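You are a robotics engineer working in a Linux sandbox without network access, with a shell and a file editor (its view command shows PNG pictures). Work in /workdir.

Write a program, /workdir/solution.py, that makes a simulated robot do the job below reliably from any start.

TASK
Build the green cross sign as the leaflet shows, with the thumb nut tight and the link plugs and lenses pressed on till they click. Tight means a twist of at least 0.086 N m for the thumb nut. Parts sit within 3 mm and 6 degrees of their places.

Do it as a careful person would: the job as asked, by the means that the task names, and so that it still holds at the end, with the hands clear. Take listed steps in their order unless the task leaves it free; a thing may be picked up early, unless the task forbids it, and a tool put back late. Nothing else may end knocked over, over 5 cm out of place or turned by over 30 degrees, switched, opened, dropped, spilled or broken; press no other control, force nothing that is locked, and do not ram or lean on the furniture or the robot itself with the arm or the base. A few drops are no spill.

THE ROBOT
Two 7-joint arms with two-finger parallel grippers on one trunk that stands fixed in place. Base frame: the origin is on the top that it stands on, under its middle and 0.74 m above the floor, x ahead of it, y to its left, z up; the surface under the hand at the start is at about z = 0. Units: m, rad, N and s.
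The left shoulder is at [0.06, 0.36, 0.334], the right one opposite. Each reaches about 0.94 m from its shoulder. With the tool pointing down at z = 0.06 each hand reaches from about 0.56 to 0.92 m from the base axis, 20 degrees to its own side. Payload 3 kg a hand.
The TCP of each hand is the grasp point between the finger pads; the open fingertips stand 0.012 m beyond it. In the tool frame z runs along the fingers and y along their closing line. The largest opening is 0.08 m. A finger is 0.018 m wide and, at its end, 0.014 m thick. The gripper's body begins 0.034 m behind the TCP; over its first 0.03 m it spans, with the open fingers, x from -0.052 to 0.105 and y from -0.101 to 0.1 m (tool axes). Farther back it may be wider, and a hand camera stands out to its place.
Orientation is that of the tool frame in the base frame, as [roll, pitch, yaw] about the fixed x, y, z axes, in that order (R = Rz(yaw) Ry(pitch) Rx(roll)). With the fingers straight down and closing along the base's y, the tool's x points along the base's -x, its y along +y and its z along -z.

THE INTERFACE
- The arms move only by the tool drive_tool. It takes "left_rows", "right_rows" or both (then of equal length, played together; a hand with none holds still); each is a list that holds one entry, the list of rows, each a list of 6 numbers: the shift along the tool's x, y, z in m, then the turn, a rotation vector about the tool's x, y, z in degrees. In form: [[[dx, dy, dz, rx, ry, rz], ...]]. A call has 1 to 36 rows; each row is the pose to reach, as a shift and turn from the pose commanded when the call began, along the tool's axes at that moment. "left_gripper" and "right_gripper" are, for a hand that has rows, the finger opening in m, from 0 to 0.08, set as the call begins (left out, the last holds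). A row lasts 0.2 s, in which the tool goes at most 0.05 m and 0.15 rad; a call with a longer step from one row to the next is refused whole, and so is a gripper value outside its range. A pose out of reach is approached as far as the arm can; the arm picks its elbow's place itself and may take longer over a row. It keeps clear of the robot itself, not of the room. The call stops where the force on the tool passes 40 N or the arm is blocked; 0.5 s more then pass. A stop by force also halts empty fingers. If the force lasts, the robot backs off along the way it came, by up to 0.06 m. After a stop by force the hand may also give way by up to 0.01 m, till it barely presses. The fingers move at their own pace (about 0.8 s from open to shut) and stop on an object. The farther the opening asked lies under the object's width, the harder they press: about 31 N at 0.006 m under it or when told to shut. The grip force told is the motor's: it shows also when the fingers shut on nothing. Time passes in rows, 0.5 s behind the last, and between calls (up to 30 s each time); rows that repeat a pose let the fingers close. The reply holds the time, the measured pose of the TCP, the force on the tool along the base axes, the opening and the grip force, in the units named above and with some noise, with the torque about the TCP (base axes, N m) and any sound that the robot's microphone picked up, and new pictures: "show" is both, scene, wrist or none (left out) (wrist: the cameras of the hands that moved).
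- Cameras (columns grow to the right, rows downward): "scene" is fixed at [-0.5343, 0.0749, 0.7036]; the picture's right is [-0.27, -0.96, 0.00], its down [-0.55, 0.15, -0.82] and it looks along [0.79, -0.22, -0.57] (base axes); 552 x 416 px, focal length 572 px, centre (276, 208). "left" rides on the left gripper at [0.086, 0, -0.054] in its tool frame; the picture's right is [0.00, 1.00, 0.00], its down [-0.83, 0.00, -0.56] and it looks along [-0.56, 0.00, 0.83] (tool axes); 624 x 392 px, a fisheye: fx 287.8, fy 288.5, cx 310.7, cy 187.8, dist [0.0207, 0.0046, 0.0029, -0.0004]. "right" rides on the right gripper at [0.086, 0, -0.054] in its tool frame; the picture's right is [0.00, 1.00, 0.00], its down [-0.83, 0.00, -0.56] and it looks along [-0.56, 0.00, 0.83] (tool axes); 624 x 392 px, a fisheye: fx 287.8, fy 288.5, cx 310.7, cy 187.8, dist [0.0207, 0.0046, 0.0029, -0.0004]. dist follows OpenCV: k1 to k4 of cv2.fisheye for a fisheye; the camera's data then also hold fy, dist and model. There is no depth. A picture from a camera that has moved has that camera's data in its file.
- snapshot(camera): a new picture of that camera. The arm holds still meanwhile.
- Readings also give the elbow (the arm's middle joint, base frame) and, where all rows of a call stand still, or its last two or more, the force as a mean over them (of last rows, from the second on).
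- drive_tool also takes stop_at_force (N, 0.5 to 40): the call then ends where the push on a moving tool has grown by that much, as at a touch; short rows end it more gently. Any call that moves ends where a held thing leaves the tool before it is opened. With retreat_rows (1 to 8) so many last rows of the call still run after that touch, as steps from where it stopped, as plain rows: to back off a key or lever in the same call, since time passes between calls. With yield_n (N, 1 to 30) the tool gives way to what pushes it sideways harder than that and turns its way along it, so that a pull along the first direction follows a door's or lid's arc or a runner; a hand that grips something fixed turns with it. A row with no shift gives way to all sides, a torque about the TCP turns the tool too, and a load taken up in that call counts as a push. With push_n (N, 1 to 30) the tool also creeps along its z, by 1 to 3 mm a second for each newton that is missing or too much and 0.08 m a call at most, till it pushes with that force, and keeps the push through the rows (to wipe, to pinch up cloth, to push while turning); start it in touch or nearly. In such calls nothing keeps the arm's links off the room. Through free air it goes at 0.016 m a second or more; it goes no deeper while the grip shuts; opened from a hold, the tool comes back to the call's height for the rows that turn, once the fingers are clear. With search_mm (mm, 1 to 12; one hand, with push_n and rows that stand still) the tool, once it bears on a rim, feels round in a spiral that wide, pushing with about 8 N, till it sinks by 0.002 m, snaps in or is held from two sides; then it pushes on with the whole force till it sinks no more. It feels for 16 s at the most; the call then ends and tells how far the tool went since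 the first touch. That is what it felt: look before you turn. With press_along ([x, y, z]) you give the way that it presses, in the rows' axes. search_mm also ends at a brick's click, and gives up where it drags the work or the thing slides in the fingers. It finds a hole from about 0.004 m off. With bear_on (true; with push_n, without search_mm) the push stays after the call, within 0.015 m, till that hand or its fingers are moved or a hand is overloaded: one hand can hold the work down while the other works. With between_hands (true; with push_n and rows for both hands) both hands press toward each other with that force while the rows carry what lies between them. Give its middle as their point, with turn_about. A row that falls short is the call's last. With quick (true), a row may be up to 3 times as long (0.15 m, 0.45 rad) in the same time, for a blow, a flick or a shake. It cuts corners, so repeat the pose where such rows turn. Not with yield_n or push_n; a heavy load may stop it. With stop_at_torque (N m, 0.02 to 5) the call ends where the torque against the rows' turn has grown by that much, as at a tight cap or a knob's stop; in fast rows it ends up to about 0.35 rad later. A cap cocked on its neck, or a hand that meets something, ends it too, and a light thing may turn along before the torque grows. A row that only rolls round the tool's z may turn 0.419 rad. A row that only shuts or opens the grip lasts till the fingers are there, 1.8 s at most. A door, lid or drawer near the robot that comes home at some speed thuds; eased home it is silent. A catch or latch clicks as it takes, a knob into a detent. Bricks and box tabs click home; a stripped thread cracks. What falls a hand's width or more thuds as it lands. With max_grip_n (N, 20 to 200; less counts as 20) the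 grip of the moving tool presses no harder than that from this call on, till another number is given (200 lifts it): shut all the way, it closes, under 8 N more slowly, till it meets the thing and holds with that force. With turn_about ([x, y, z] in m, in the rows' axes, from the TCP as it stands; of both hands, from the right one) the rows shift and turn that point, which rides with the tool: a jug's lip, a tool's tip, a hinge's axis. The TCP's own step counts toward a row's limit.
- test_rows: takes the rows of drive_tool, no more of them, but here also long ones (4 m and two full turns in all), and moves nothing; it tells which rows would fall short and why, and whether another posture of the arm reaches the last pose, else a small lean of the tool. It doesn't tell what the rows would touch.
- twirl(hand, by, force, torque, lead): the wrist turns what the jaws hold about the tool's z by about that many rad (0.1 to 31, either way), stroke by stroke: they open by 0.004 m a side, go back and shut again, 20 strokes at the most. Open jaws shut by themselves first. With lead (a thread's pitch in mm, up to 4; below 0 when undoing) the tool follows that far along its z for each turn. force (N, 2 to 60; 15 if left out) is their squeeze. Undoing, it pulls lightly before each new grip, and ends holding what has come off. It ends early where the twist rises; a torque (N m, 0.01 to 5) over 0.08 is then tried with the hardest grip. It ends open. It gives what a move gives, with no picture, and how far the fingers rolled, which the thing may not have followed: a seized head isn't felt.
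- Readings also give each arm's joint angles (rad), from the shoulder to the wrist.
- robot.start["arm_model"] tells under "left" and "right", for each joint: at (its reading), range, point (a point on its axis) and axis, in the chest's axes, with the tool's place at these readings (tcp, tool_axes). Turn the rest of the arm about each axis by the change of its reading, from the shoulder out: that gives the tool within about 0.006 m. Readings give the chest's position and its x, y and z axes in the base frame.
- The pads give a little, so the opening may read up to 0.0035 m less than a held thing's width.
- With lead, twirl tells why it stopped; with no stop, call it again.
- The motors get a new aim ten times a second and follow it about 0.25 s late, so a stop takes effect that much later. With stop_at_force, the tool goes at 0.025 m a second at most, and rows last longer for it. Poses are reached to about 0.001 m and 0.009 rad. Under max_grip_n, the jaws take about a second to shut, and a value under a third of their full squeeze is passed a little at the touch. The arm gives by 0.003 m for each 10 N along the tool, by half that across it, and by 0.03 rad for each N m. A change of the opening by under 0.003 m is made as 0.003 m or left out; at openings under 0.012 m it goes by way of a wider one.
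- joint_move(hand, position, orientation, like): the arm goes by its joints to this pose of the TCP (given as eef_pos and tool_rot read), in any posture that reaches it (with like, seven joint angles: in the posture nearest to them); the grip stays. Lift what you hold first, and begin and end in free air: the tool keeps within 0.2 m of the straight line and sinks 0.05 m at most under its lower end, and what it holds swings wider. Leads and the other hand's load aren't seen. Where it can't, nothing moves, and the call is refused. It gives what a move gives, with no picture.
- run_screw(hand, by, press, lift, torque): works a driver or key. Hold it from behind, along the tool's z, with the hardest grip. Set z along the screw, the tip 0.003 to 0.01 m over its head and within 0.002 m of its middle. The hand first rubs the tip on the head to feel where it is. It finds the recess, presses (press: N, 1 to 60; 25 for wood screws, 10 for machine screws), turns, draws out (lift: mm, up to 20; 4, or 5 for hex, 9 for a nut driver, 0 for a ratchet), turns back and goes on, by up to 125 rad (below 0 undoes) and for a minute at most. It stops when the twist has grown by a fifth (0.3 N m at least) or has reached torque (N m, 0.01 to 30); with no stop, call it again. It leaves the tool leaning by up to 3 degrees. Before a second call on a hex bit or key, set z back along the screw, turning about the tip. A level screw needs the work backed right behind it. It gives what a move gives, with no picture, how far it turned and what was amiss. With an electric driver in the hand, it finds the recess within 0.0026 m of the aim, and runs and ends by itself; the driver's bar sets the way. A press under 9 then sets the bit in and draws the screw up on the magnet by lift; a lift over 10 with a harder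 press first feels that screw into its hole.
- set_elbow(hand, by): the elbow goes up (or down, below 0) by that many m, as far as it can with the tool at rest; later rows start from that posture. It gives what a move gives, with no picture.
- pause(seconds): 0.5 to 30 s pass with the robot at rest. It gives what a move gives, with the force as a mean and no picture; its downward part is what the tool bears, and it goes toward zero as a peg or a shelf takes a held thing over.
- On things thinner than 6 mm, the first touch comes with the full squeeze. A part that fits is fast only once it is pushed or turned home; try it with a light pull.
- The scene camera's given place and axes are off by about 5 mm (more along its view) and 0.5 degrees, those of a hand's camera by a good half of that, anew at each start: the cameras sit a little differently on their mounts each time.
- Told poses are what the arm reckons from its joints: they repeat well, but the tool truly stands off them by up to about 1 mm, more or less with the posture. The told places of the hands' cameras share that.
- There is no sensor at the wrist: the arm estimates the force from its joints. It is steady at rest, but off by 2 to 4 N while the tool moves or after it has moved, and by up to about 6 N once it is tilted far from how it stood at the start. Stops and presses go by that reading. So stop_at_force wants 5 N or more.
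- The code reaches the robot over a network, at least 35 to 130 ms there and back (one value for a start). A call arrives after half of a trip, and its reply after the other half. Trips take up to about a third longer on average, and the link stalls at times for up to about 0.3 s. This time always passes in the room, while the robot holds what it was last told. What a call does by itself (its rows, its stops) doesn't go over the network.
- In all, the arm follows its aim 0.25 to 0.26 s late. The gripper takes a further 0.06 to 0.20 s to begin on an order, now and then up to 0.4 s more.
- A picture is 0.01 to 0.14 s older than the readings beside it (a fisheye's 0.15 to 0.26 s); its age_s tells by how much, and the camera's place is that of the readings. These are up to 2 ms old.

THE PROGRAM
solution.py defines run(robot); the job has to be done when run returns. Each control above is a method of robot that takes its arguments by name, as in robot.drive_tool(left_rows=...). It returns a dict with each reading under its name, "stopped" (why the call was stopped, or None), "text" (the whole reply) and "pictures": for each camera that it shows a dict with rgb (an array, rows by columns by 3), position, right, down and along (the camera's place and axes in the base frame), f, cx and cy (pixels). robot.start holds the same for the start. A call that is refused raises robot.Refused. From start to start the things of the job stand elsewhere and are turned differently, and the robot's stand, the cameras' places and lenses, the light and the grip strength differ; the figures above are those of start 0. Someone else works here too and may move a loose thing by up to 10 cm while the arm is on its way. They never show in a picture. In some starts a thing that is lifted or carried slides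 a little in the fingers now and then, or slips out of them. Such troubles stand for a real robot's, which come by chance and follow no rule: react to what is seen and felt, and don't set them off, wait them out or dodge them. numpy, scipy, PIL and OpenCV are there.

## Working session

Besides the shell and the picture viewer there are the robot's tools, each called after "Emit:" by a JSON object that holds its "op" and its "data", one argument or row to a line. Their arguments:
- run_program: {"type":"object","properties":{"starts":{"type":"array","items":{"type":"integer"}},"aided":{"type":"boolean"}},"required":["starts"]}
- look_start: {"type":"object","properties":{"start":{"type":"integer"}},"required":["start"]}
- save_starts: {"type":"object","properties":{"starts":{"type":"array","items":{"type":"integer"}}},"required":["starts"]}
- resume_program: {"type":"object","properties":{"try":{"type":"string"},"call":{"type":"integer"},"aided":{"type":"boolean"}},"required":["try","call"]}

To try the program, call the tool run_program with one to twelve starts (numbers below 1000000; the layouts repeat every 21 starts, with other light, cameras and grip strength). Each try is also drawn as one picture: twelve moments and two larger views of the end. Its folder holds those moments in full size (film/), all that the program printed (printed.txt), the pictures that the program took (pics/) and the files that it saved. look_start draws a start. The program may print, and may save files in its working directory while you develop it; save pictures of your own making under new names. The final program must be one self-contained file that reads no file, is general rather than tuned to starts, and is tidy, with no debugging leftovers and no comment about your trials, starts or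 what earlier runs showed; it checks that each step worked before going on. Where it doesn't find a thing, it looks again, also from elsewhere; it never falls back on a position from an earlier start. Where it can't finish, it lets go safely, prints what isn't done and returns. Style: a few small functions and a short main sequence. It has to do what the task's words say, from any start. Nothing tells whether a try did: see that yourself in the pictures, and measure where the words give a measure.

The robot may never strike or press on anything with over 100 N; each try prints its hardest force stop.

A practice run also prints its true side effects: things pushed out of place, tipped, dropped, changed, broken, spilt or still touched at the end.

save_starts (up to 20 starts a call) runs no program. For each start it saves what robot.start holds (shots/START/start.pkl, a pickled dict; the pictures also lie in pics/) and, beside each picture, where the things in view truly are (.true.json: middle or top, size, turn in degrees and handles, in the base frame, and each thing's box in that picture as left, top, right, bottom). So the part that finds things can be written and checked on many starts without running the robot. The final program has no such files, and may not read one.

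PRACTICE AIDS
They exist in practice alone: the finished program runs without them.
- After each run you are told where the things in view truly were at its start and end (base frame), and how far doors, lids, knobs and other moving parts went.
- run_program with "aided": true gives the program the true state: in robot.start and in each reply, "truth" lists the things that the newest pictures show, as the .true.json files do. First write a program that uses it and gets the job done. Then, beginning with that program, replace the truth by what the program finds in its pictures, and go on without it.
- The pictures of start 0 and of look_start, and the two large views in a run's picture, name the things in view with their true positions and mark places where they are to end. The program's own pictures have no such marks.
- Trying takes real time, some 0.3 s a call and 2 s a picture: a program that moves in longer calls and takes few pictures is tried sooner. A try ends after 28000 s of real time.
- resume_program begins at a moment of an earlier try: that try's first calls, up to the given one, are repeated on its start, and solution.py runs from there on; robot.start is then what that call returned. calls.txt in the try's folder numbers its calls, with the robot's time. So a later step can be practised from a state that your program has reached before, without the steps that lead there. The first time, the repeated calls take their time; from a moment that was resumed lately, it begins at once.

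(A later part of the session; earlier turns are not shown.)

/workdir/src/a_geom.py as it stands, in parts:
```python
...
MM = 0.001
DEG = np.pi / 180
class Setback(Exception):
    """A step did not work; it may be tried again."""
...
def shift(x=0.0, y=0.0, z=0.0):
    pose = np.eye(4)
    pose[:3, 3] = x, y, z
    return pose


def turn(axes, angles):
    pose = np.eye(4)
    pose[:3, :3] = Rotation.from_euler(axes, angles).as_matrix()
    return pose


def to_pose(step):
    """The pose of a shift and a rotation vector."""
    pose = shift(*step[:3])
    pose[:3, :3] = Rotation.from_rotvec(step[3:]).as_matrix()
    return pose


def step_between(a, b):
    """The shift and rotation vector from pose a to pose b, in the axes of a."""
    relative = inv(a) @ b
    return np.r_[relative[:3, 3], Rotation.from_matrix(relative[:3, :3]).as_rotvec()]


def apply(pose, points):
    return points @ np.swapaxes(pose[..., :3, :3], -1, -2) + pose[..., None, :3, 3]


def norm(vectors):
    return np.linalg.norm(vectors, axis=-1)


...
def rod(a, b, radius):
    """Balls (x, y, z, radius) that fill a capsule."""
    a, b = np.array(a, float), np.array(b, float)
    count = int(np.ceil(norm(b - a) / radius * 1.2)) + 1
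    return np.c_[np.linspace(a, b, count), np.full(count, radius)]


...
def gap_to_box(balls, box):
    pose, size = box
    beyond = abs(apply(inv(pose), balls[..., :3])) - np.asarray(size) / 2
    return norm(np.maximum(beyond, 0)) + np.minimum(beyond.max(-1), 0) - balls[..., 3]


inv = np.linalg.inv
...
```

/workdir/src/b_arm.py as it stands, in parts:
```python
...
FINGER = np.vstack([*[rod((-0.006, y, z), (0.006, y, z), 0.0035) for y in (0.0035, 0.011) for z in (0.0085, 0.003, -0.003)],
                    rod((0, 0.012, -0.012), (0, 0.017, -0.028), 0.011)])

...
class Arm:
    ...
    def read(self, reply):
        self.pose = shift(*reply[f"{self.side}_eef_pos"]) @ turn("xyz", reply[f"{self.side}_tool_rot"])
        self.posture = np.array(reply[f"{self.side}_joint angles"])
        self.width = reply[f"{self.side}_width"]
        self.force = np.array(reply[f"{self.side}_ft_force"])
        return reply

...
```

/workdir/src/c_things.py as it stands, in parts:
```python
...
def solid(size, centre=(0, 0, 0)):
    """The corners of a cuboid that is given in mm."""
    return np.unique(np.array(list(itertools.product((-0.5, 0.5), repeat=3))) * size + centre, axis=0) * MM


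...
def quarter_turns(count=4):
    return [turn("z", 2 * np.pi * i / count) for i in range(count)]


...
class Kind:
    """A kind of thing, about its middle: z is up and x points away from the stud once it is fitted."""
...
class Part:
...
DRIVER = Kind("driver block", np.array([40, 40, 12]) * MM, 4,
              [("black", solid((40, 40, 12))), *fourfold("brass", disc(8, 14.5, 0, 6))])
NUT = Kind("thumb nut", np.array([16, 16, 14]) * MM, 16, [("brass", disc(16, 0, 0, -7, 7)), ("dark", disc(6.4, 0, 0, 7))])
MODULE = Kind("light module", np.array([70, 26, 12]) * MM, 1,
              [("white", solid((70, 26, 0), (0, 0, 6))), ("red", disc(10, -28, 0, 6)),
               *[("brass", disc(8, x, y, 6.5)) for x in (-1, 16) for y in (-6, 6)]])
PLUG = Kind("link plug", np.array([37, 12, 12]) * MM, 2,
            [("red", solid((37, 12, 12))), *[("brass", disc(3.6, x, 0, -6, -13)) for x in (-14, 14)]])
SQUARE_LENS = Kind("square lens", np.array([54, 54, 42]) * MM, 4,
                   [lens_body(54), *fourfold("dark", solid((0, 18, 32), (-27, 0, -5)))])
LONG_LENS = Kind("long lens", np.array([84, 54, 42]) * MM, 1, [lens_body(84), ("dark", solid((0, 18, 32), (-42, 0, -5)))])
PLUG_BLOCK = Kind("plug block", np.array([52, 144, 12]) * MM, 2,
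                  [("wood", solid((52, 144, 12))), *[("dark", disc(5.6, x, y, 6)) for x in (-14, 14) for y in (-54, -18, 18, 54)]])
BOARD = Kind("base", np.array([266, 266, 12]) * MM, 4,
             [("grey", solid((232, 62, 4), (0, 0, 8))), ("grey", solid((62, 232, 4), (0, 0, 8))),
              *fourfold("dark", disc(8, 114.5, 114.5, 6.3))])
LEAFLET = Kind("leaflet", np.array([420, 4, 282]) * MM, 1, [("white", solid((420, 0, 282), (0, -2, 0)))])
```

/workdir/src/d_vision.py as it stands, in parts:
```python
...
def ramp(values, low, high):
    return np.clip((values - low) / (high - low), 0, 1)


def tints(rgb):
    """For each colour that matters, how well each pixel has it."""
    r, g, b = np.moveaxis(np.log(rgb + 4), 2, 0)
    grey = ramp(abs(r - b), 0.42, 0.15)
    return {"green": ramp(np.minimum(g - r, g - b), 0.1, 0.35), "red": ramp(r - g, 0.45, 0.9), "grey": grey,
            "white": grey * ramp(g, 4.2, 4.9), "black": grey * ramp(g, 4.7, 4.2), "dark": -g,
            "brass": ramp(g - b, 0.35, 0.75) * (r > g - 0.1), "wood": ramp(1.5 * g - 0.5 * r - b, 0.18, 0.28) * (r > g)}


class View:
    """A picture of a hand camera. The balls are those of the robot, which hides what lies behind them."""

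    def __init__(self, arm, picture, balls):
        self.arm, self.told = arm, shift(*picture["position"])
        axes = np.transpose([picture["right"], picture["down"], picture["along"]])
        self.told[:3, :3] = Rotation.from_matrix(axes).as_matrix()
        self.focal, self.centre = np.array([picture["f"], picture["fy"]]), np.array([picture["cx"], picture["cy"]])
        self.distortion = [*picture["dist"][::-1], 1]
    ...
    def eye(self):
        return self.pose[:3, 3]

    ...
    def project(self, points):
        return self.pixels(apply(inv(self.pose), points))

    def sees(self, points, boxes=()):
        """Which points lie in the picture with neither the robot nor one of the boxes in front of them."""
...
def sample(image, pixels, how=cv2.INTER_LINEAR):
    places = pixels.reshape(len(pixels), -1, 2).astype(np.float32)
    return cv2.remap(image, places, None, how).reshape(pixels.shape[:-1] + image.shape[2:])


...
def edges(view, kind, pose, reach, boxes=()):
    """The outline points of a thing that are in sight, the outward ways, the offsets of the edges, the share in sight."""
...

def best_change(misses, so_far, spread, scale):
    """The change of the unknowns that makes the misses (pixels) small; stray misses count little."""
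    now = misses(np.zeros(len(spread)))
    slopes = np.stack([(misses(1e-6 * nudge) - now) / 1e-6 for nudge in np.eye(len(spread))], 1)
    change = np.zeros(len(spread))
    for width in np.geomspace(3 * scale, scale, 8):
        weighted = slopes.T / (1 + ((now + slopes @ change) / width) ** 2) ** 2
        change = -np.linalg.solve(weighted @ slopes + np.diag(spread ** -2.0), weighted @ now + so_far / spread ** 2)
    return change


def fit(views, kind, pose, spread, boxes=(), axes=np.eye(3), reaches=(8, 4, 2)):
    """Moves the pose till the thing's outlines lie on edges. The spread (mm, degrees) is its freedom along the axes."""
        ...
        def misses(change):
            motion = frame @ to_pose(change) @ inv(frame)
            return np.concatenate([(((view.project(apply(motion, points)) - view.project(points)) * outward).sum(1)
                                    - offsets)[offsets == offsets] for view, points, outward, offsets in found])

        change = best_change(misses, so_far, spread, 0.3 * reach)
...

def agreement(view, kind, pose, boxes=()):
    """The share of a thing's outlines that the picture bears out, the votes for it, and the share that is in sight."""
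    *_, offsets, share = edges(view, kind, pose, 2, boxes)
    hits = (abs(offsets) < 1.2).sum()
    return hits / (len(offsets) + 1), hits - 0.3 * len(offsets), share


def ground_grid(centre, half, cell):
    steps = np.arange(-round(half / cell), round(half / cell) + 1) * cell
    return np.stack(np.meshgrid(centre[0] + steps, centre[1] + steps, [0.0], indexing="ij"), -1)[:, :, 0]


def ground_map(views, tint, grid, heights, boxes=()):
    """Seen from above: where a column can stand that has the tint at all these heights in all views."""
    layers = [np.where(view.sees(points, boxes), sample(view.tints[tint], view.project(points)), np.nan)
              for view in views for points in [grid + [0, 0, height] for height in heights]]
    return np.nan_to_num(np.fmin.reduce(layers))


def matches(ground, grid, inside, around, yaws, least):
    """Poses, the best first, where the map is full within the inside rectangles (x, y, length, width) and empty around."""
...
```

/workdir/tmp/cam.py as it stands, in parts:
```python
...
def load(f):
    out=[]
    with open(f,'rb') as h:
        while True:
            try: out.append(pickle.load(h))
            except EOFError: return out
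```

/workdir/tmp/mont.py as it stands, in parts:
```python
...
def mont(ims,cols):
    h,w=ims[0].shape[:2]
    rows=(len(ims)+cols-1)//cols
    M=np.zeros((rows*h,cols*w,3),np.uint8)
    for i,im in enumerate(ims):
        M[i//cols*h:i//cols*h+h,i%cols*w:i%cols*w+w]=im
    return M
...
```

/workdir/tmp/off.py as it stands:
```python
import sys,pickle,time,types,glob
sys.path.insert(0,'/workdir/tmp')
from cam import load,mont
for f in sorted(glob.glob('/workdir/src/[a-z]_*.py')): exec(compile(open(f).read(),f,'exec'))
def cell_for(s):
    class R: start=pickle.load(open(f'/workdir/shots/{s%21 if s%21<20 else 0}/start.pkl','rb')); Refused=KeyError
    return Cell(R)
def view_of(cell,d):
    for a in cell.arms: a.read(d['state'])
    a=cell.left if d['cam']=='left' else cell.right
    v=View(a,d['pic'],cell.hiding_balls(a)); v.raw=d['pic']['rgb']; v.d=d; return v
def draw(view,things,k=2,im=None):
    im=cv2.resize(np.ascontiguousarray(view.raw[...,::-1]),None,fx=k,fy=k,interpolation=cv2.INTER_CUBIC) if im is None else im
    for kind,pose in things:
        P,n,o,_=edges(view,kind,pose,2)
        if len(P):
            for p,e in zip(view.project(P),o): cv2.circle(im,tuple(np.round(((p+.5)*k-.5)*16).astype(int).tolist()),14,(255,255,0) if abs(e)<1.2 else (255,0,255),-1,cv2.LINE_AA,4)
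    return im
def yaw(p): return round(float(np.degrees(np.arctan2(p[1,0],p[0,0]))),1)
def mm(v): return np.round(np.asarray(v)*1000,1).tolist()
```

View /workdir/tmp/a.png

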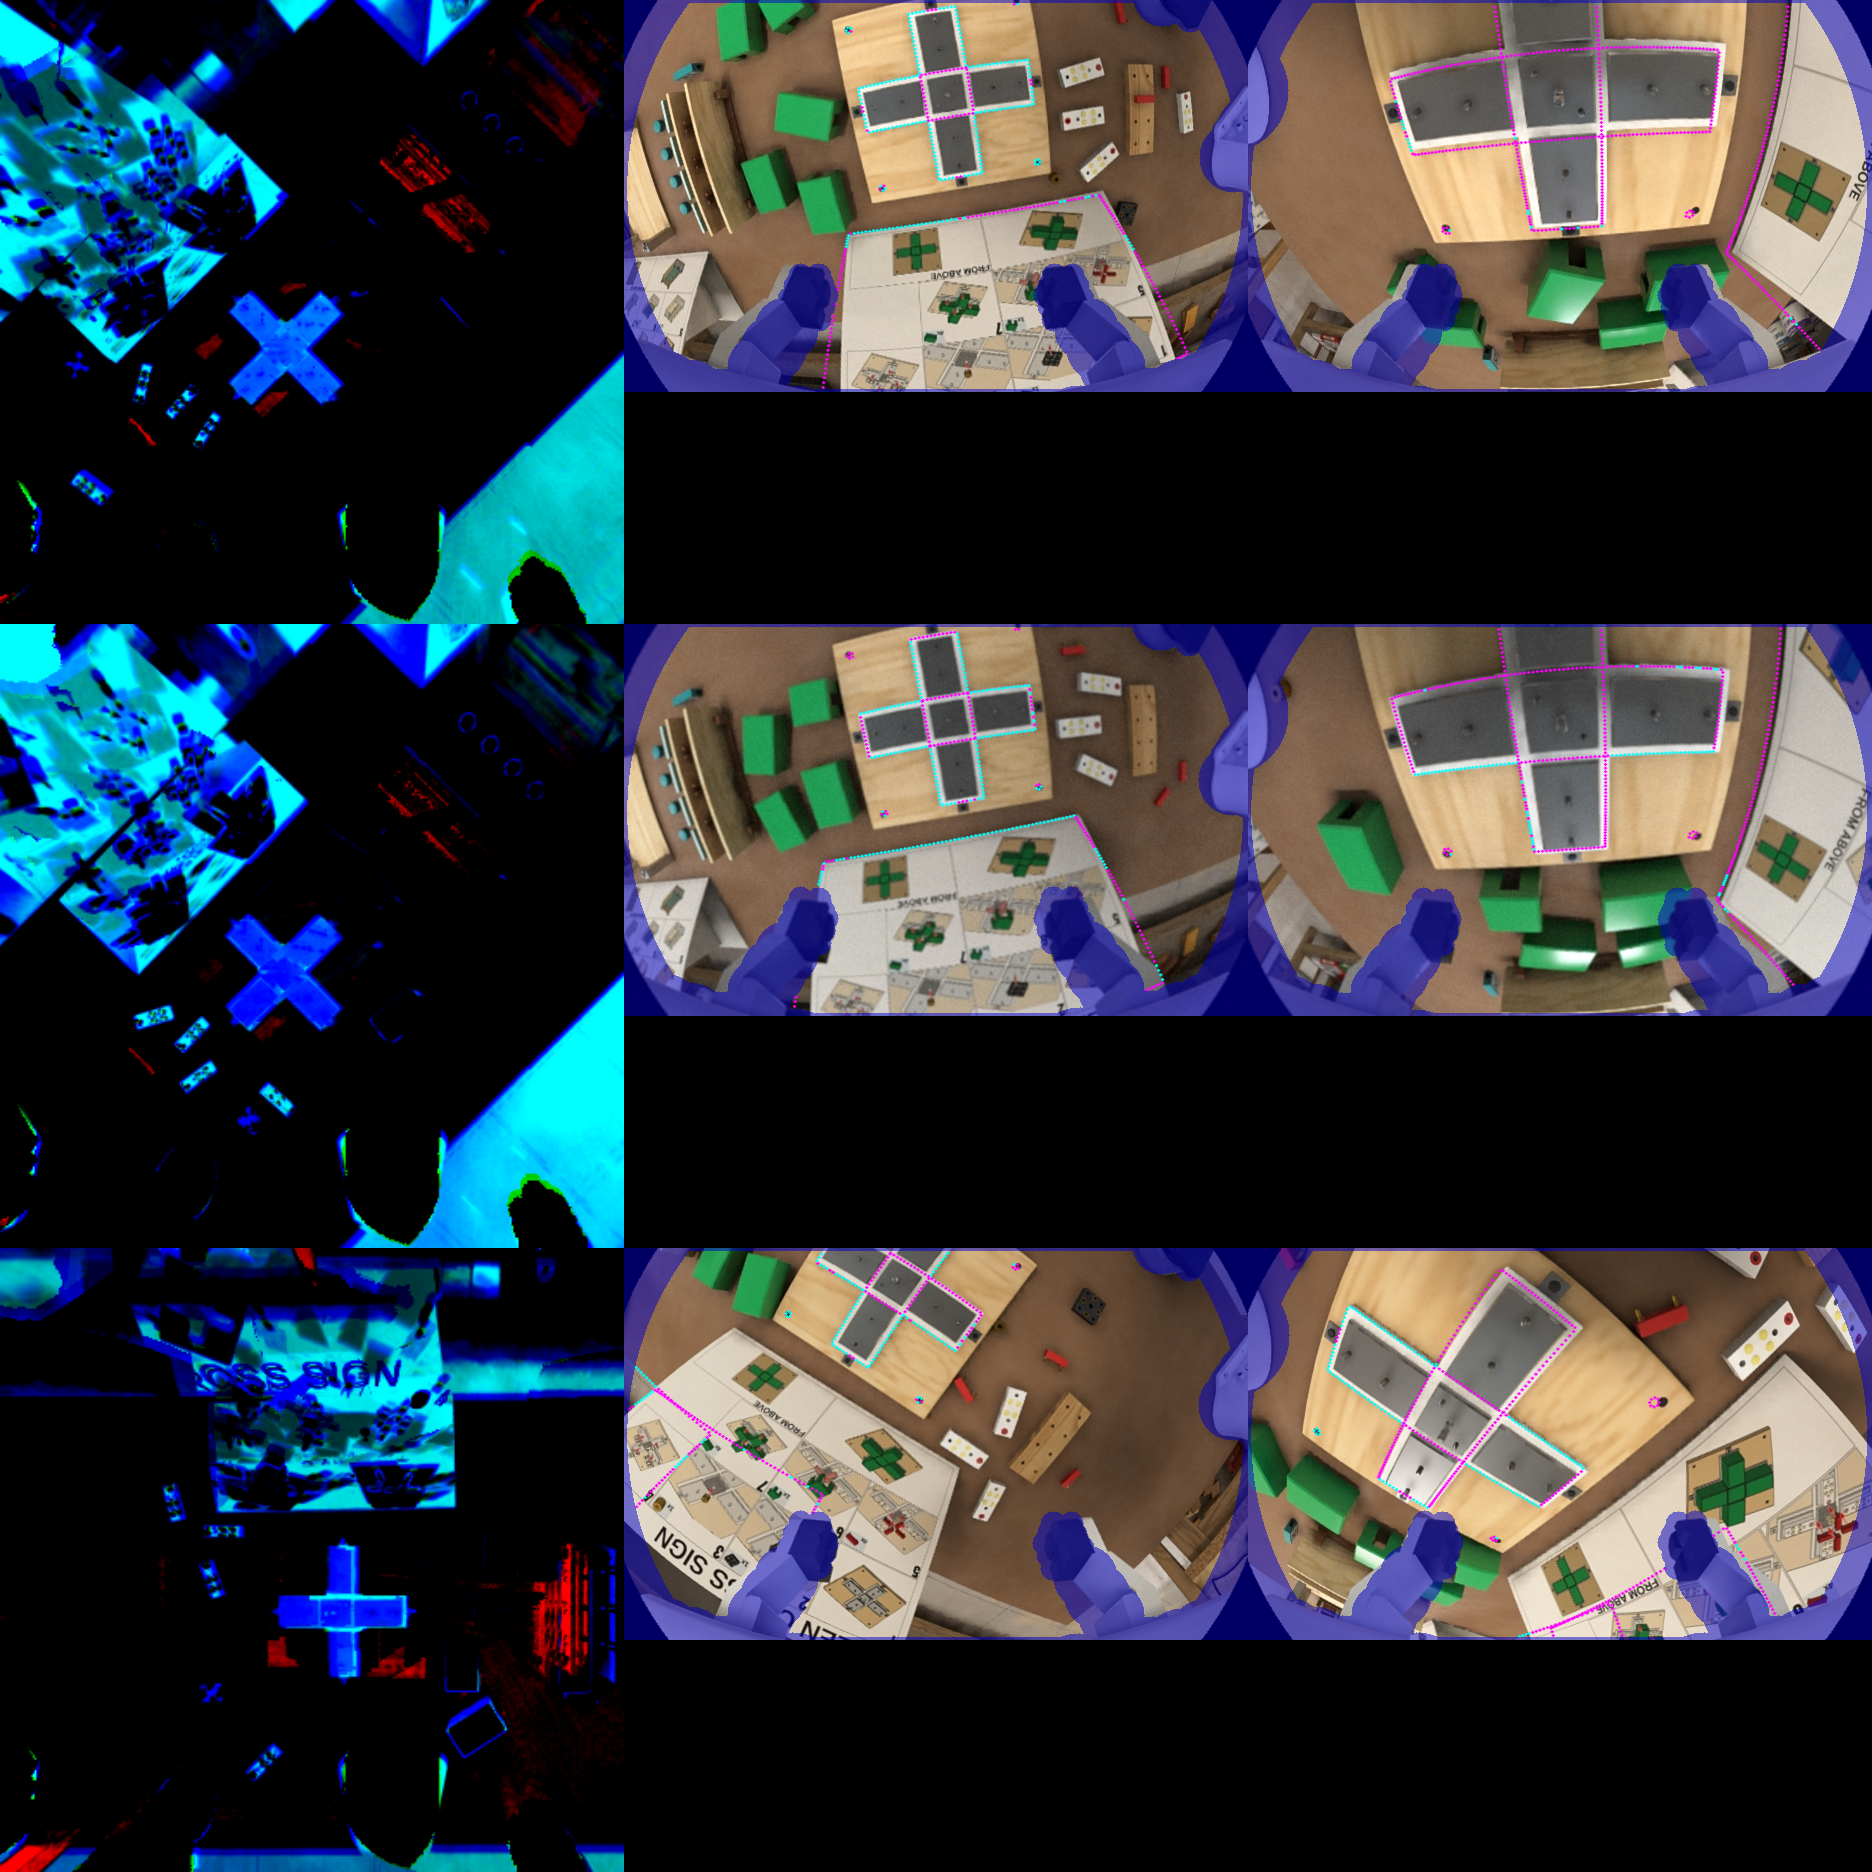

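```bash
cd /workdir && python3 - <<'E'
p='src/d_vision.py'; s=open(p).read()
a=s.index('    grey = ramp(abs(r - b)'); b=s.index('class View')
s=s[:a]+'''    yellow = 2 * g - r - b
    for _ in range(2):
        yellow -= np.median(yellow[(abs(yellow) < 0.12) & (g > 3)])
    found = {"green": ramp(np.minimum(g - r, g - b), 0.1, 0.35), "red": ramp(r - g, 0.45, 0.9),
             "grey": ramp(abs(r - b), 0.42, 0.15), "wood": ramp(yellow + ramp(g, 5.1, 6.5), 0.05, 0.13) * (r > g - 0.1)}
    return {**found, "any": np.clip(sum(found.values()), 0, 1), "dark": -g,
            "white": found["grey"] * ramp(g, 4.2, 4.9), "black": found["grey"] * ramp(g, 4.7, 4.2),
            "brass": ramp(g - b, 0.35, 0.75) * (r > g - 0.1)}


'''+s[b:]
s=s.replace('''    layers = [np.where(view.sees(points, boxes), sample(view.tints[tint], view.project(points)), np.nan)
              for view in views for points in [grid + [0, 0, height] for height in heights]]
    return np.nan_to_num(np.fmin.reduce(layers))''','''    ground = np.full(grid.shape[:2], np.nan)
    for view, height in itertools.product(views, heights):
        points = grid + [0, 0, height]
        pixels = view.project(points)
        seen = sample(view.free, pixels, cv2.INTER_NEAREST) > norm(points - view.eye)
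        ground = np.fmin(ground, cv2.GaussianBlur(np.where(seen, sample(view.tints[tint], pixels), np.nan), (3, 3), 0))
    return np.nan_to_num(ground)''').replace("def ground_map(views, tint, grid, heights, boxes=()):","def ground_map(views, tint, grid, heights):")
s=s.replace('''def agreement(''','''def calibrate(arms, views, base):
    """Finds how the cameras sit on the hands, and with that the pose of the base, from views of it."""
    spread = np.array([10, 10, 0.01, 0.01, 0.01, 50] + [3, 3, 3, 6, 6, 6] * 2) * MM
    so_far = np.concatenate([np.zeros(6)] + [step_between(np.eye(4), arm.mount) for arm in arms])
    for reach in (20, 12, 6, 3, 2):
        found = [(view, *edges(view, BOARD, base, reach)[:3]) for view in views]

        def misses(change):
            motion, slips = base @ to_pose(change[:6]) @ inv(base), dict(zip(arms, change[6:].reshape(2, 6)))
            return np.concatenate([shortfall(view, to_pose(-slips[view.arm]) @ inv(view.pose) @ motion, *rest)
                                   for view, *rest in found])

        change = best_change(misses, so_far, spread, 0.5 * reach)
        base, so_far = base @ to_pose(change[:6]), so_far + change
        for arm, slip in zip(arms, change[6:].reshape(2, 6)):
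            arm.mount = arm.mount @ to_pose(slip)
    return base


def agreement(''',1)
s=s.replace('''            return np.concatenate([(((view.project(apply(motion, points)) - view.project(points)) * outward).sum(1)
                                    - offsets)[offsets == offsets] for view, points, outward, offsets in found])
''','''            return np.concatenate([shortfall(view, inv(view.pose) @ motion, *rest) for view, *rest in found])
''')
s=s.replace('''def best_change(''','''def shortfall(view, to_camera, points, outward, offsets):
    """By how many pixels the outline points miss their edges when they are brought to the camera in this way."""
    gone = view.pixels(apply(to_camera, points)) - view.project(points)
    return ((gone * outward).sum(1) - offsets)[np.isfinite(offsets)]


def best_change(''',1)
open(p,'w').write(s)
p='src/b_arm.py'; s=open(p).read()
s=s.replace("rod((0, 0.012, -0.012), (0, 0.017, -0.028), 0.011)])","*[rod((-0.005, y, z), (0.005, y, z), 0.0065) for y, z in ((0.009, -0.009), (0.015, -0.016), (0.021, -0.023), (0.021, -0.031))]])")
open(p,'w').write(s)
E
cat > tmp/t.py <<'E'
from off import *
from scipy.optimize import least_squares
# geometry of the base from many views
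sets=[]
for s in (1,2,10,12,15,16,18):
    c=cell_for(s); V=[view_of(c,d) for d in load(f'runs/011_start{s}/pics.pkl')]; S=V[:5]+V[7:]
    t=time.time(); g=ground_grid((.42,-.22),.54,.004)
    b=matches(ground_map(S,'grey',g,[.016]),g,[(0,0,.232,.062),(0,0,.062,.232)],(0,0,.266,.266),np.arange(0,90,3)*DEG,.5)
    white=ground_map(S,'any',g,[.01]); l=matches(white,g,[(0,.04,.42,.08)],(0,.0325,.46,.095),np.arange(-130,-9,3)*DEG,.4)
    B=calibrate(c.arms,V[:7],b[0]@shift(z=.006)); sets.append((c,V,B))
    LL=[fit(V[:7],LEAFLET,p@turn('x',-25*DEG)@shift(0,.002,.141),(10,10,10,3,.01,3),axes=p[:3,:3],reaches=(8,6,4,2)) for p in l[:1]]
    print(s,round(time.time()-t,1),len(b),len(l),mm(B[:3,3]),yaw(B),mm(step_between(np.eye(4),c.right.mount)),[round(float(agreement(v,BOARD,B)[0]),2) for v in V[3:7]],[(mm((p@shift(0,-.002,-.141))[:3,3]),yaw(p),round(np.degrees(np.arccos(p[2,2])),1)) for p in LL],[(t['centre'],t['yaw']) for t in V[3].d['truth'] if 'leaf' in t['name']])
    sets[-1]+=(np.dstack([white*.5,white*0,ground_map(S,'wood',g,[.025,.05,.075])]),)
cv2.imwrite('tmp/a.png',mont([(x[3]*255).astype(np.uint8)[::-1,::-1] for x in sets],4))
c,V,B,_=sets[1]; cv2.imwrite('tmp/b.png',draw(V[6],[(BOARD,B)],2))
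E
python3 tmp/t.py && python3 -c "
import cv2,numpy as np
a,b=cv2.imread('tmp/a.png'),cv2.imread('tmp/b.png'); cv2.imwrite('tmp/a.png',np.vstack([cv2.resize(a,(1248,624)),b]))"
```

```text
1 1.0 2 4 [358.3, -172.6, 6.0] 45.0 [0.6, 0.4, 4.4, -6.3, 4.3, -0.4] [0.77, 0.73, 0.73, 0.72] [([473.2, -29.6, 5.3], -44.7, np.float64(29.6))] [([0.541, 0.039, 0.133], -45.0)]
2 1.0 2 6 [358.0, -171.4, 6.0] 45.0 [-0.6, -0.9, -2.7, -6.8, -0.4, 0.4] [0.75, 0.69, 0.72, 0.71] [([473.0, -34.8, 5.6], -45.0, np.float64(29.5))] [([0.541, 0.032, 0.133], -45.0)]
10 1.0 2 5 [357.3, -172.4, 6.0] 44.9 [-1.8, -1.8, 6.4, -3.2, 3.2, 3.6] [0.76, 0.72, 0.71, 0.71] [([502.4, -68.6, 4.3], -43.6, np.float64(29.3))] [([0.569, 0.002, 0.133], -43.0)]
12 1.0 1 4 [357.8, -172.2, 6.0] 45.0 [1.4, -2.1, 8.3, -1.3, -5.8, -0.8] [0.79, 0.73, 0.73, 0.72] [([304.8, -316.9, -2.6], -43.7, np.float64(24.7))] [([0.551, 0.021, 0.133], -45.0)]
15 1.0 2 7 [358.3, -172.7, 6.0] 44.8 [1.2, 1.8, -3.1, -2.6, 3.7, -1.3] [0.75, 0.68, 0.72, 0.71] [([484.3, -47.9, 4.9], -45.1, np.float64(29.4))] [([0.551, 0.021, 0.133], -45.0)]
16 1.0 1 3 [357.2, -172.2, 6.0] 45.0 [-2.2, 0.9, -3.2, -7.2, 2.2, 1.6] [0.79, 0.74, 0.74, 0.73] [([273.9, -324.1, -2.9], -57.0, np.float64(25.3))] [([0.551, 0.021, 0.133], -45.0)]
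18 1.0 1 3 [330.7, -275.2, 6.0] 0.0 [-2.2, -0.9, 5.1, -4.6, -0.8, -0.5] [0.72, 0.92, 0.77, 0.62] [([504.9, -264.2, 4.3], -88.3, np.float64(23.3))] [([0.601, -0.259, 0.133], -88.0)]
```

View /workdir/tmp/a.png

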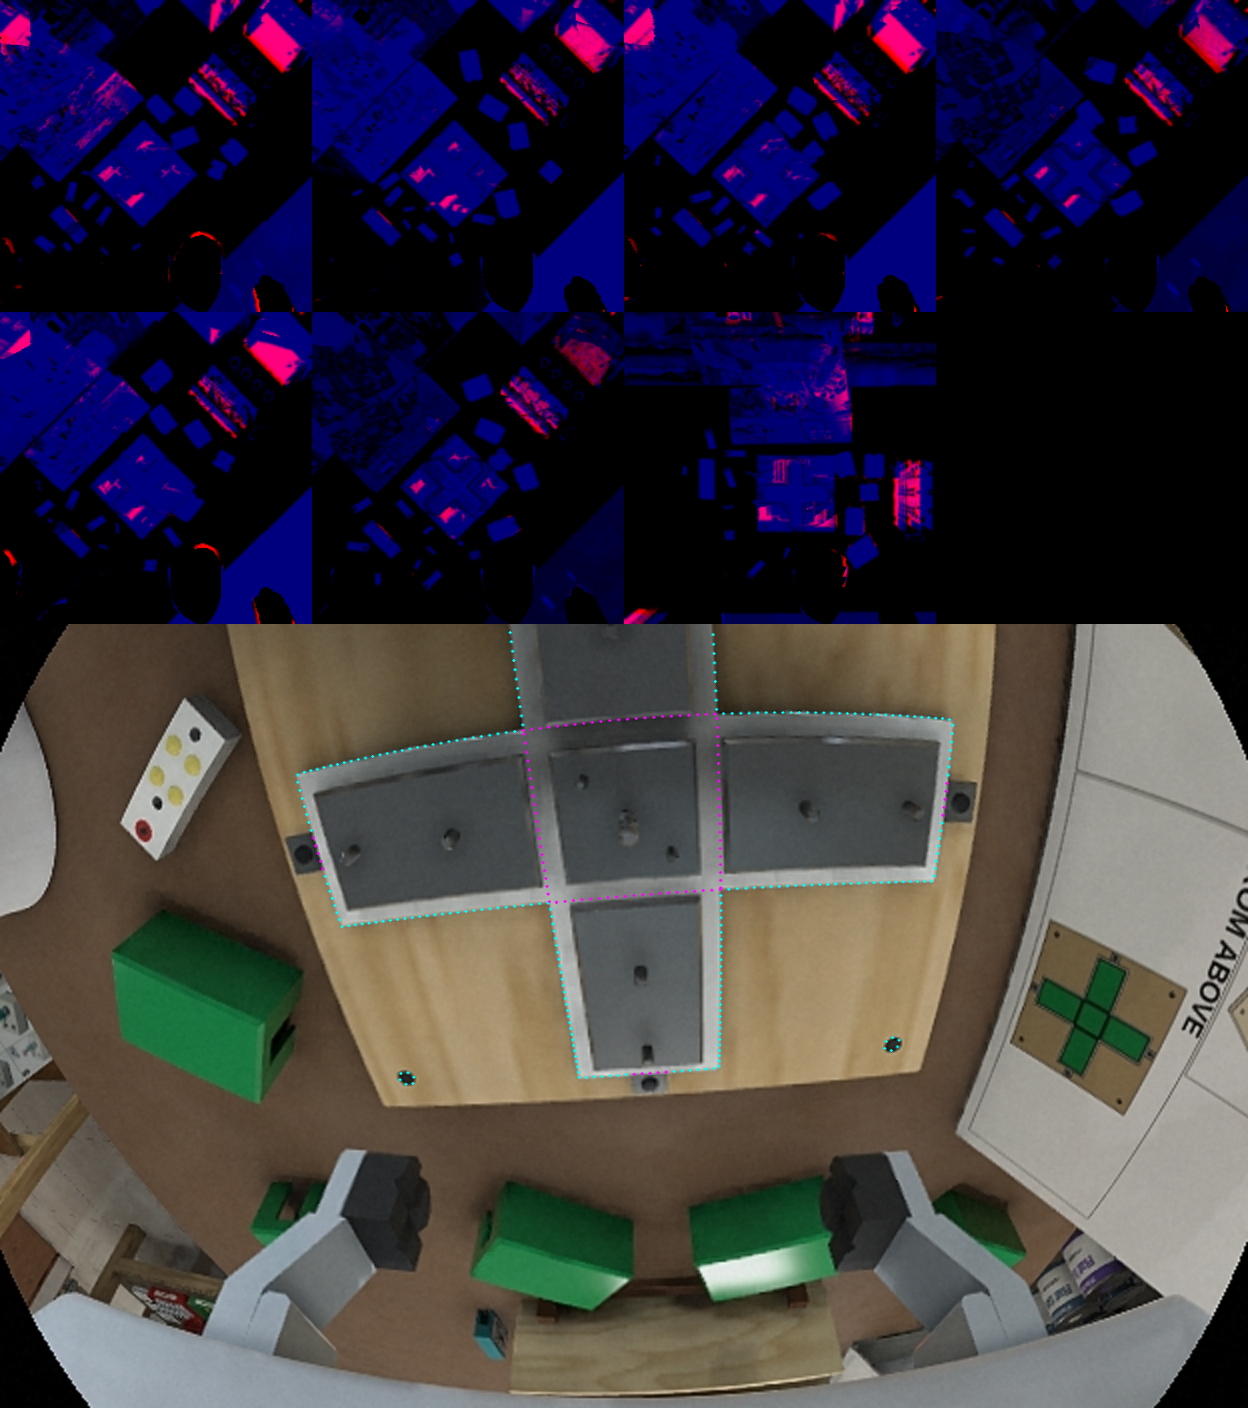

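```bash
cd /workdir && python3 - <<'E'
p='src/d_vision.py'; s=open(p).read()
s=s.replace('''    found = {"green"''','''    table = np.median(np.append((r - b)[(abs(yellow) < 0.06) & (abs(r - b - 0.56) < 0.22) & (g < 4.8)], 0.5))
    found = {"green"''').replace('"grey": ramp(abs(r - b), 0.42, 0.15), "wood"','"grey": ramp(abs(r - b), table - 0.1, table - 0.33),\n             "wood"')
open(p,'w').write(s)
p='src/c_things.py'; s=open(p).read()
s=s[:s.index('LEAFLET =')]+'''LEAFLET = Kind("leaflet", np.array([420, 4, 297]) * MM, 1, [("white", solid((420, 0, 297), (0, -2, 0)))])
ON_ITS_STAND = shift(z=5 * MM) @ turn("x", -30 * DEG) @ shift(0, 2 * MM, 148.5 * MM)
KIT = {DRIVER: 1, NUT: 1, MODULE: 4, PLUG: 4, SQUARE_LENS: 1, LONG_LENS: 4}
CUBE_TURNS = [to_pose(np.r_[0, 0, 0, vector]).round() for vector in Rotation.create_group("O").as_rotvec()]
'''
open(p,'w').write(s)
E
cat > src/e_bench.py <<'E'


# ---------------------------------------------------------------- what stands where

CLUTTER_HEIGHT = 0.085


def ways_to_lie(kind, extent):
    """The different turns in which a thing of this kind takes up that extent."""
    ways = []
    for way in CUBE_TURNS:
        known = any(np.allclose(way @ same, other) for same in quarter_turns(min(kind.symmetry, 4)) for other in ways)
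        if np.allclose(abs(way[:3, :3]) @ kind.size, extent) and not known:
            ways.append(way)
    return ways


class Bench:
    """All that is known of the things on the table."""

    def __init__(self):
        self.base = self.leaflet = self.block = self.clutter = None
        self.fixtures, self.parts = [(shift(0.8, 0, 0.14), (1, 2, 0.28))], []

    def boxes(self, but=None):
        return self.fixtures + [box for part in self.parts if part is not but for box in part.boxes]

    def floor(self, points):
        """The height of what a part lies on at these points."""
        decks = [(self.base, BOARD.size)] + [(self.base @ quarter @ shift(z=11 * MM), (0.218, 0.047, 8 * MM))
                                             for quarter in quarter_turns()[:2]]
        decks += [(self.block, PLUG_BLOCK.size)] * (self.block is not None)
        return np.max([(abs(apply(inv(pose), points)[..., :2]) < np.array(size[:2]) / 2).all(-1) * (pose[2, 3] + size[2] / 2)
                       for pose, size in decks], 0)

    def find_fixtures(self, views):
        grid = ground_grid((0.42, -0.22), 0.54, 3 * MM)
        anything, level = ground_map(views, "any", grid, [0.01]), (10, 10, 0.01, 0.01, 0.01, 3)

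        def best(kind, feet, lift):
            poses = [fit(views, kind, foot @ lift, level) for foot in feet]
            votes = [sum(agreement(view, kind, pose)[1] for view in views) for pose in poses]
            return poses[np.argmax(votes)] if poses else None

        if self.base is None:
            bars = [(0, 0, 0.232, 0.062), (0, 0, 0.062, 0.232)]
            self.base = best(BOARD, matches(ground_map(views, "grey", grid, [0.016]), grid, bars, (0, 0, 0.266, 0.266),
                                            np.arange(0, 90, 3) * DEG, 0.45), shift(z=6 * MM))
        self.leaflet = best(LEAFLET, matches(anything, grid, [(0, 0.04, 0.42, 0.08)], (0, 0.0325, 0.46, 0.095),
                                             np.arange(-150, -9, 3) * DEG, 0.45), ON_ITS_STAND)
        self.block = best(PLUG_BLOCK, matches(anything, grid, [(0, 0, 0.052, 0.144)], (0, 0, 0.072, 0.164),
                                              np.arange(0, 180, 5) * DEG, 0.4), shift(z=6 * MM))
        if self.base is None or self.leaflet is None:
            raise Setback("the base and the leaflet are not both in sight")
        self.fixtures = [(self.base, BOARD.size), (self.leaflet, LEAFLET.size),
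                         (self.leaflet @ inv(ON_ITS_STAND) @ shift(0, 0.17, 0.13), (0.42, 0.05, 0.26))]
        self.fixtures += [(self.block, PLUG_BLOCK.size)] * (self.block is not None)
        self.find_clutter(views, grid)

    def find_clutter(self, views, grid):
        """Maps how far each spot is from the wooden panels of other kits that stand about."""
        tall = ground_map(views, "wood", grid, [0.025, 0.05, 0.075]) > 0.35
        spots = np.dstack([grid, np.zeros(grid.shape[:2])])
        for box in (self.base, BOARD.size), (self.leaflet @ inv(ON_ITS_STAND) @ shift(y=0.3), (0.44, 0.6, 0)):
            tall &= gap_to_box(spots, box) > 0.02
        blobs = ndimage.label(ndimage.binary_closing(tall, iterations=2))[0]
        broad = np.bincount(blobs.ravel(), ndimage.binary_erosion(blobs, iterations=2).ravel()) > 30
        self.clutter = grid[0, 0, :2], 3 * MM * (ndimage.distance_transform_edt(~broad[blobs]) - 0.5)

    def lying(self, view, kind, extent, foot, boxes):
        """The part of this kind that agrees best with the picture where something of that extent stands."""
        level = (6, 6, 0.01, 0.01, 0.01, 15)
        middle = shift(*foot[:2, 3], self.floor(foot[None, :3, 3])[0] + extent[2] / 2)
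        middle[:3, :3] = foot[:3, :3]
        ways = [way for way in ways_to_lie(kind, extent) if kind is not PLUG or way[2, 2] < 1 or middle[2, 3] > 0.01]
        poses = [fit([view], kind, middle @ way, level, boxes, reaches=(5, 2)) for way in ways]
        verdicts = [agreement(view, kind, pose, boxes) for pose in poses]
        chosen = np.argmax([votes + 0.1 * way[2, 2] for (_, votes, _), way in zip(verdicts, ways)])
        match, _, share = verdicts[chosen]
        return Part(kind, poses[chosen], match * min(1, share / 0.8), norm(middle[:3, 3] - view.eye))

    def spot(self, view, kind, extent):
        """The parts of this kind that the view shows lying with that extent."""
        height = view.eye[2]
        grid = ground_grid(view.eye + 0.8 * height * view.pose[:3, 2], 1.1 * height, max(1.5 * MM, min(extent) / 14))
        grid[..., 2] = self.floor(grid)
        ground = ground_map([view], kind.shapes[0][0], grid, [extent[2], 0.2 * extent[2]][:1 + (kind is not MODULE)])
        yaws = np.arange(0, 90 if extent[0] == extent[1] else 180, 6) * DEG
        feet = matches(ground, grid, [(0, 0, *extent[:2])], (0, 0, *extent[:2] + 0.01), yaws, 0.25)
        return [self.lying(view, kind, extent, foot, self.fixtures) for foot in feet
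                if view.sees(foot[None, :3, 3] + [0, 0, extent[2]], self.fixtures)[0]]
E
git init -q . 2>/dev/null; mv src/e_cell.py src/f_cell.py
cat > tmp/t.py <<'E'
from off import *
rows=[]
for s in (1,2,10,12,15,16,18):
    c=cell_for(s); V=[view_of(c,d) for d in load(f'runs/011_start{s}/pics.pkl')]; S=V[:5]+V[7:]
    t=time.time(); b=Bench(); b.find_fixtures(S); b.base=calibrate(c.arms,V[:7],b.base); b.find_fixtures(V[:5])
    T={(x['name'],tuple(x['centre'])):x for v in V for x in v.d['truth']}.values()
    print(s,round(time.time()-t,1),mm((b.leaflet@inv(ON_ITS_STAND)@shift(y=.0965))[:2,3]),yaw(b.leaflet),mm(b.block[:2,3]),yaw(b.block),[(x['centre'][:2],x['yaw']) for x in T if x['name'] in('sign leaflet','plug block')])
    t=time.time()
    for i,v in enumerate(V[:7]):
        for k in KIT:
            for p in b.spot(v,k,k.size):
                cen=(p.pose@shift(z=-.0035*(k is PLUG)))[:3,3]
                x=min([x for x in T if x['name']==k.name],key=lambda x:norm(x['centre']-cen))
                e=norm(x['centre']-cen); per=360/k.symmetry; ey=(yaw(p.pose)-x['yaw']+per/2)%per-per/2
                rows.append((s,i,k.name,p.match,e,ey,p.seen_from,tuple(x['centre']),p.pose[2,2],p.place))
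    print('  time/view',round((time.time()-t)/7,1),'missed',[(x['name'],x['centre']) for x in T if x['name'] in [k.name for k in KIT] and not any(r[0]==s and r[7]==tuple(x['centre']) and r[4]<.01 and r[3]>.55 for r in rows)])
for k in KIT:
    good=[r for r in rows if r[2]==k.name and r[4]<.01]; bad=sorted([r for r in rows if r[2]==k.name and r[4]>=.01],key=lambda r:-r[3])
    print(k.name,len(good),'match',np.percentile([r[3] for r in good],[5,25,50]).round(2),'err',mm(np.percentile([r[4] for r in good],[50,75,95])),'yaw',np.percentile([abs(r[5]) for r in good],[50,75,95]).round(1),'flipped',sum(r[8]<-.5 for r in good),'bad',len(bad),[(r[0],r[1],round(float(r[3]),2),round(r[4]*1000)) for r in bad[:6]])
E
python3 tmp/t.py
```

```text
1 6.7 [541.1, 38.9] -44.7 [181.7, 84.1] 133.5 [([0.541, 0.039], -45.0), ([0.181, 0.084], -47.0)]
  time/view 3.5 missed [('light module', [0.111, 0.17, 0.006])]
2 6.7 [541.2, 33.7] -45.1 [174.1, 83.6] 135.2 [([0.541, 0.032], -45.0), ([0.174, 0.082], -45.0)]
  time/view 3.4 missed []
10 6.7 [568.6, 1.3] -43.5 [174.3, 82.5] 135.0 [([0.569, 0.002], -43.0), ([0.174, 0.082], -45.0)]
  time/view 3.6 missed []
12 7.1 [551.4, 21.1] -45.0 [174.5, 82.4] 135.1 [([0.551, 0.021], -45.0), ([0.174, 0.082], -45.0)]
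  time/view 3.4 missed [('light module', [0.273, 0.216, 0.006]), ('thumb nut', [0.388, 0.202, 0.007])]
15 6.9 [552.5, 20.4] -45.1 [170.4, 76.5] 136.0 [([0.551, 0.021], -45.0), ([0.169, 0.076], -44.0)]
  time/view 3.5 missed [('light module', [0.179, -0.28, 0.006])]
16 6.5 [550.9, 20.5] -45.0 [173.9, 82.4] 135.1 [([0.551, 0.021], -45.0), ([0.174, 0.082], -45.0)]
  time/view 3.4 missed []
18 6.3 [601.2, -259.3] -88.3 [380.5, 34.7] 89.9 [([0.601, -0.259], -88.0), ([0.381, 0.035], -90.0)]
  time/view 3.2 missed []
driver block 14 match [0.44 0.63 0.68] err [1.2, 2.0, 3.0] yaw [0.3 1.2 6.2] flipped 2 bad 267 [(12, 1, 0.89, 317), (16, 1, 0.81, 248), (2, 5, 0.75, 303), (10, 1, 0.74, 265), (2, 1, 0.74, 249), (12, 5, 0.74, 316)]
thumb nut 20 match [0.45 0.73 0.85] err [1.0, 1.5, 2.0] yaw [ 6.9  8.3 10.6] flipped 0 bad 53 [(16, 0, 0.73, 584), (1, 1, 0.7, 485), (15, 0, 0.62, 783), (16, 2, 0.62, 815), (16, 3, 0.6, 594), (18, 1, 0.58, 548)]
light module 62 match [0.46 0.73 0.87] err [1.1, 1.7, 7.2] yaw [  0.5   0.8 179.6] flipped 11 bad 249 [(15, 4, 0.74, 10), (10, 2, 0.65, 707), (16, 2, 0.65, 887), (12, 4, 0.61, 12), (2, 2, 0.6, 734), (10, 2, 0.6, 819)]
link plug 69 match [0.5  0.61 0.68] err [1.3, 1.8, 3.0] yaw [1.8 3.9 6.5] flipped 0 bad 5 [(16, 1, 0.59, 576), (1, 3, 0.5, 21), (15, 3, 0.33, 20), (18, 4, 0.26, 22), (16, 5, 0.23, 23)]
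square lens 18 match [0.52 0.64 0.71] err [0.8, 1.3, 3.7] yaw [0.5 0.8 3.1] flipped 3 bad 170 [(2, 0, 0.73, 314), (16, 0, 0.71, 117), (1, 0, 0.7, 273), (10, 0, 0.69, 168), (2, 0, 0.69, 286), (15, 0, 0.66, 243)]
long lens 77 match [0.6  0.74 0.84] err [1.0, 1.5, 2.2] yaw [  0.6 179.3 179.8] flipped 19 bad 34 [(2, 1, 0.59, 168), (12, 3, 0.52, 120), (15, 3, 0.51, 139), (10, 3, 0.51, 87), (2, 1, 0.49, 21), (16, 6, 0.48, 102)]
```

```bash
cd /workdir && rm -rf .git && cat > tmp/t.py <<'E'
from off import *
ims={k:[] for k in KIT}
for s in (1,10,15,16,18):
    c=cell_for(s); V=[view_of(c,d) for d in load(f'runs/011_start{s}/pics.pkl')]; S=V[:5]+V[7:]
    b=Bench(); b.find_fixtures(S); b.base=calibrate(c.arms,V[:7],b.base)
    T={(x['name'],tuple(x['centre'])):x for v in V for x in v.d['truth']}.values()
    for v in V[3:7]:
        for k in KIT:
            for x in T:
                P=np.array([x['centre']])
                if x['name']==k.name and v.sees(P,b.fixtures)[0]:
                    p=b.lying(v,k,k.size,shift(*x['centre'])@turn('z',x['yaw']*DEG),b.fixtures)
                    im=cv2.copyMakeBorder(draw(v,[(k,p.pose)],3),160,160,160,160,0); u=(v.project(P)[0]*3).astype(int)+160
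                    im=im[u[1]-140:u[1]+140,u[0]-140:u[0]+140].copy(); cv2.putText(im,f'{s} {p.match:.2f} {p.pose[2,2]:.0f}',(3,15),0,.5,(0,255,255),1)
                    ims[k].append((p.seen_from,im))
cv2.imwrite('tmp/a.png',mont([x[1] for k in KIT for x in (lambda l:l[:4]+l[-4::2])(sorted(ims[k],key=lambda x:x[0]))],6))
E
python3 tmp/t.py
```

```text
(no output)
```

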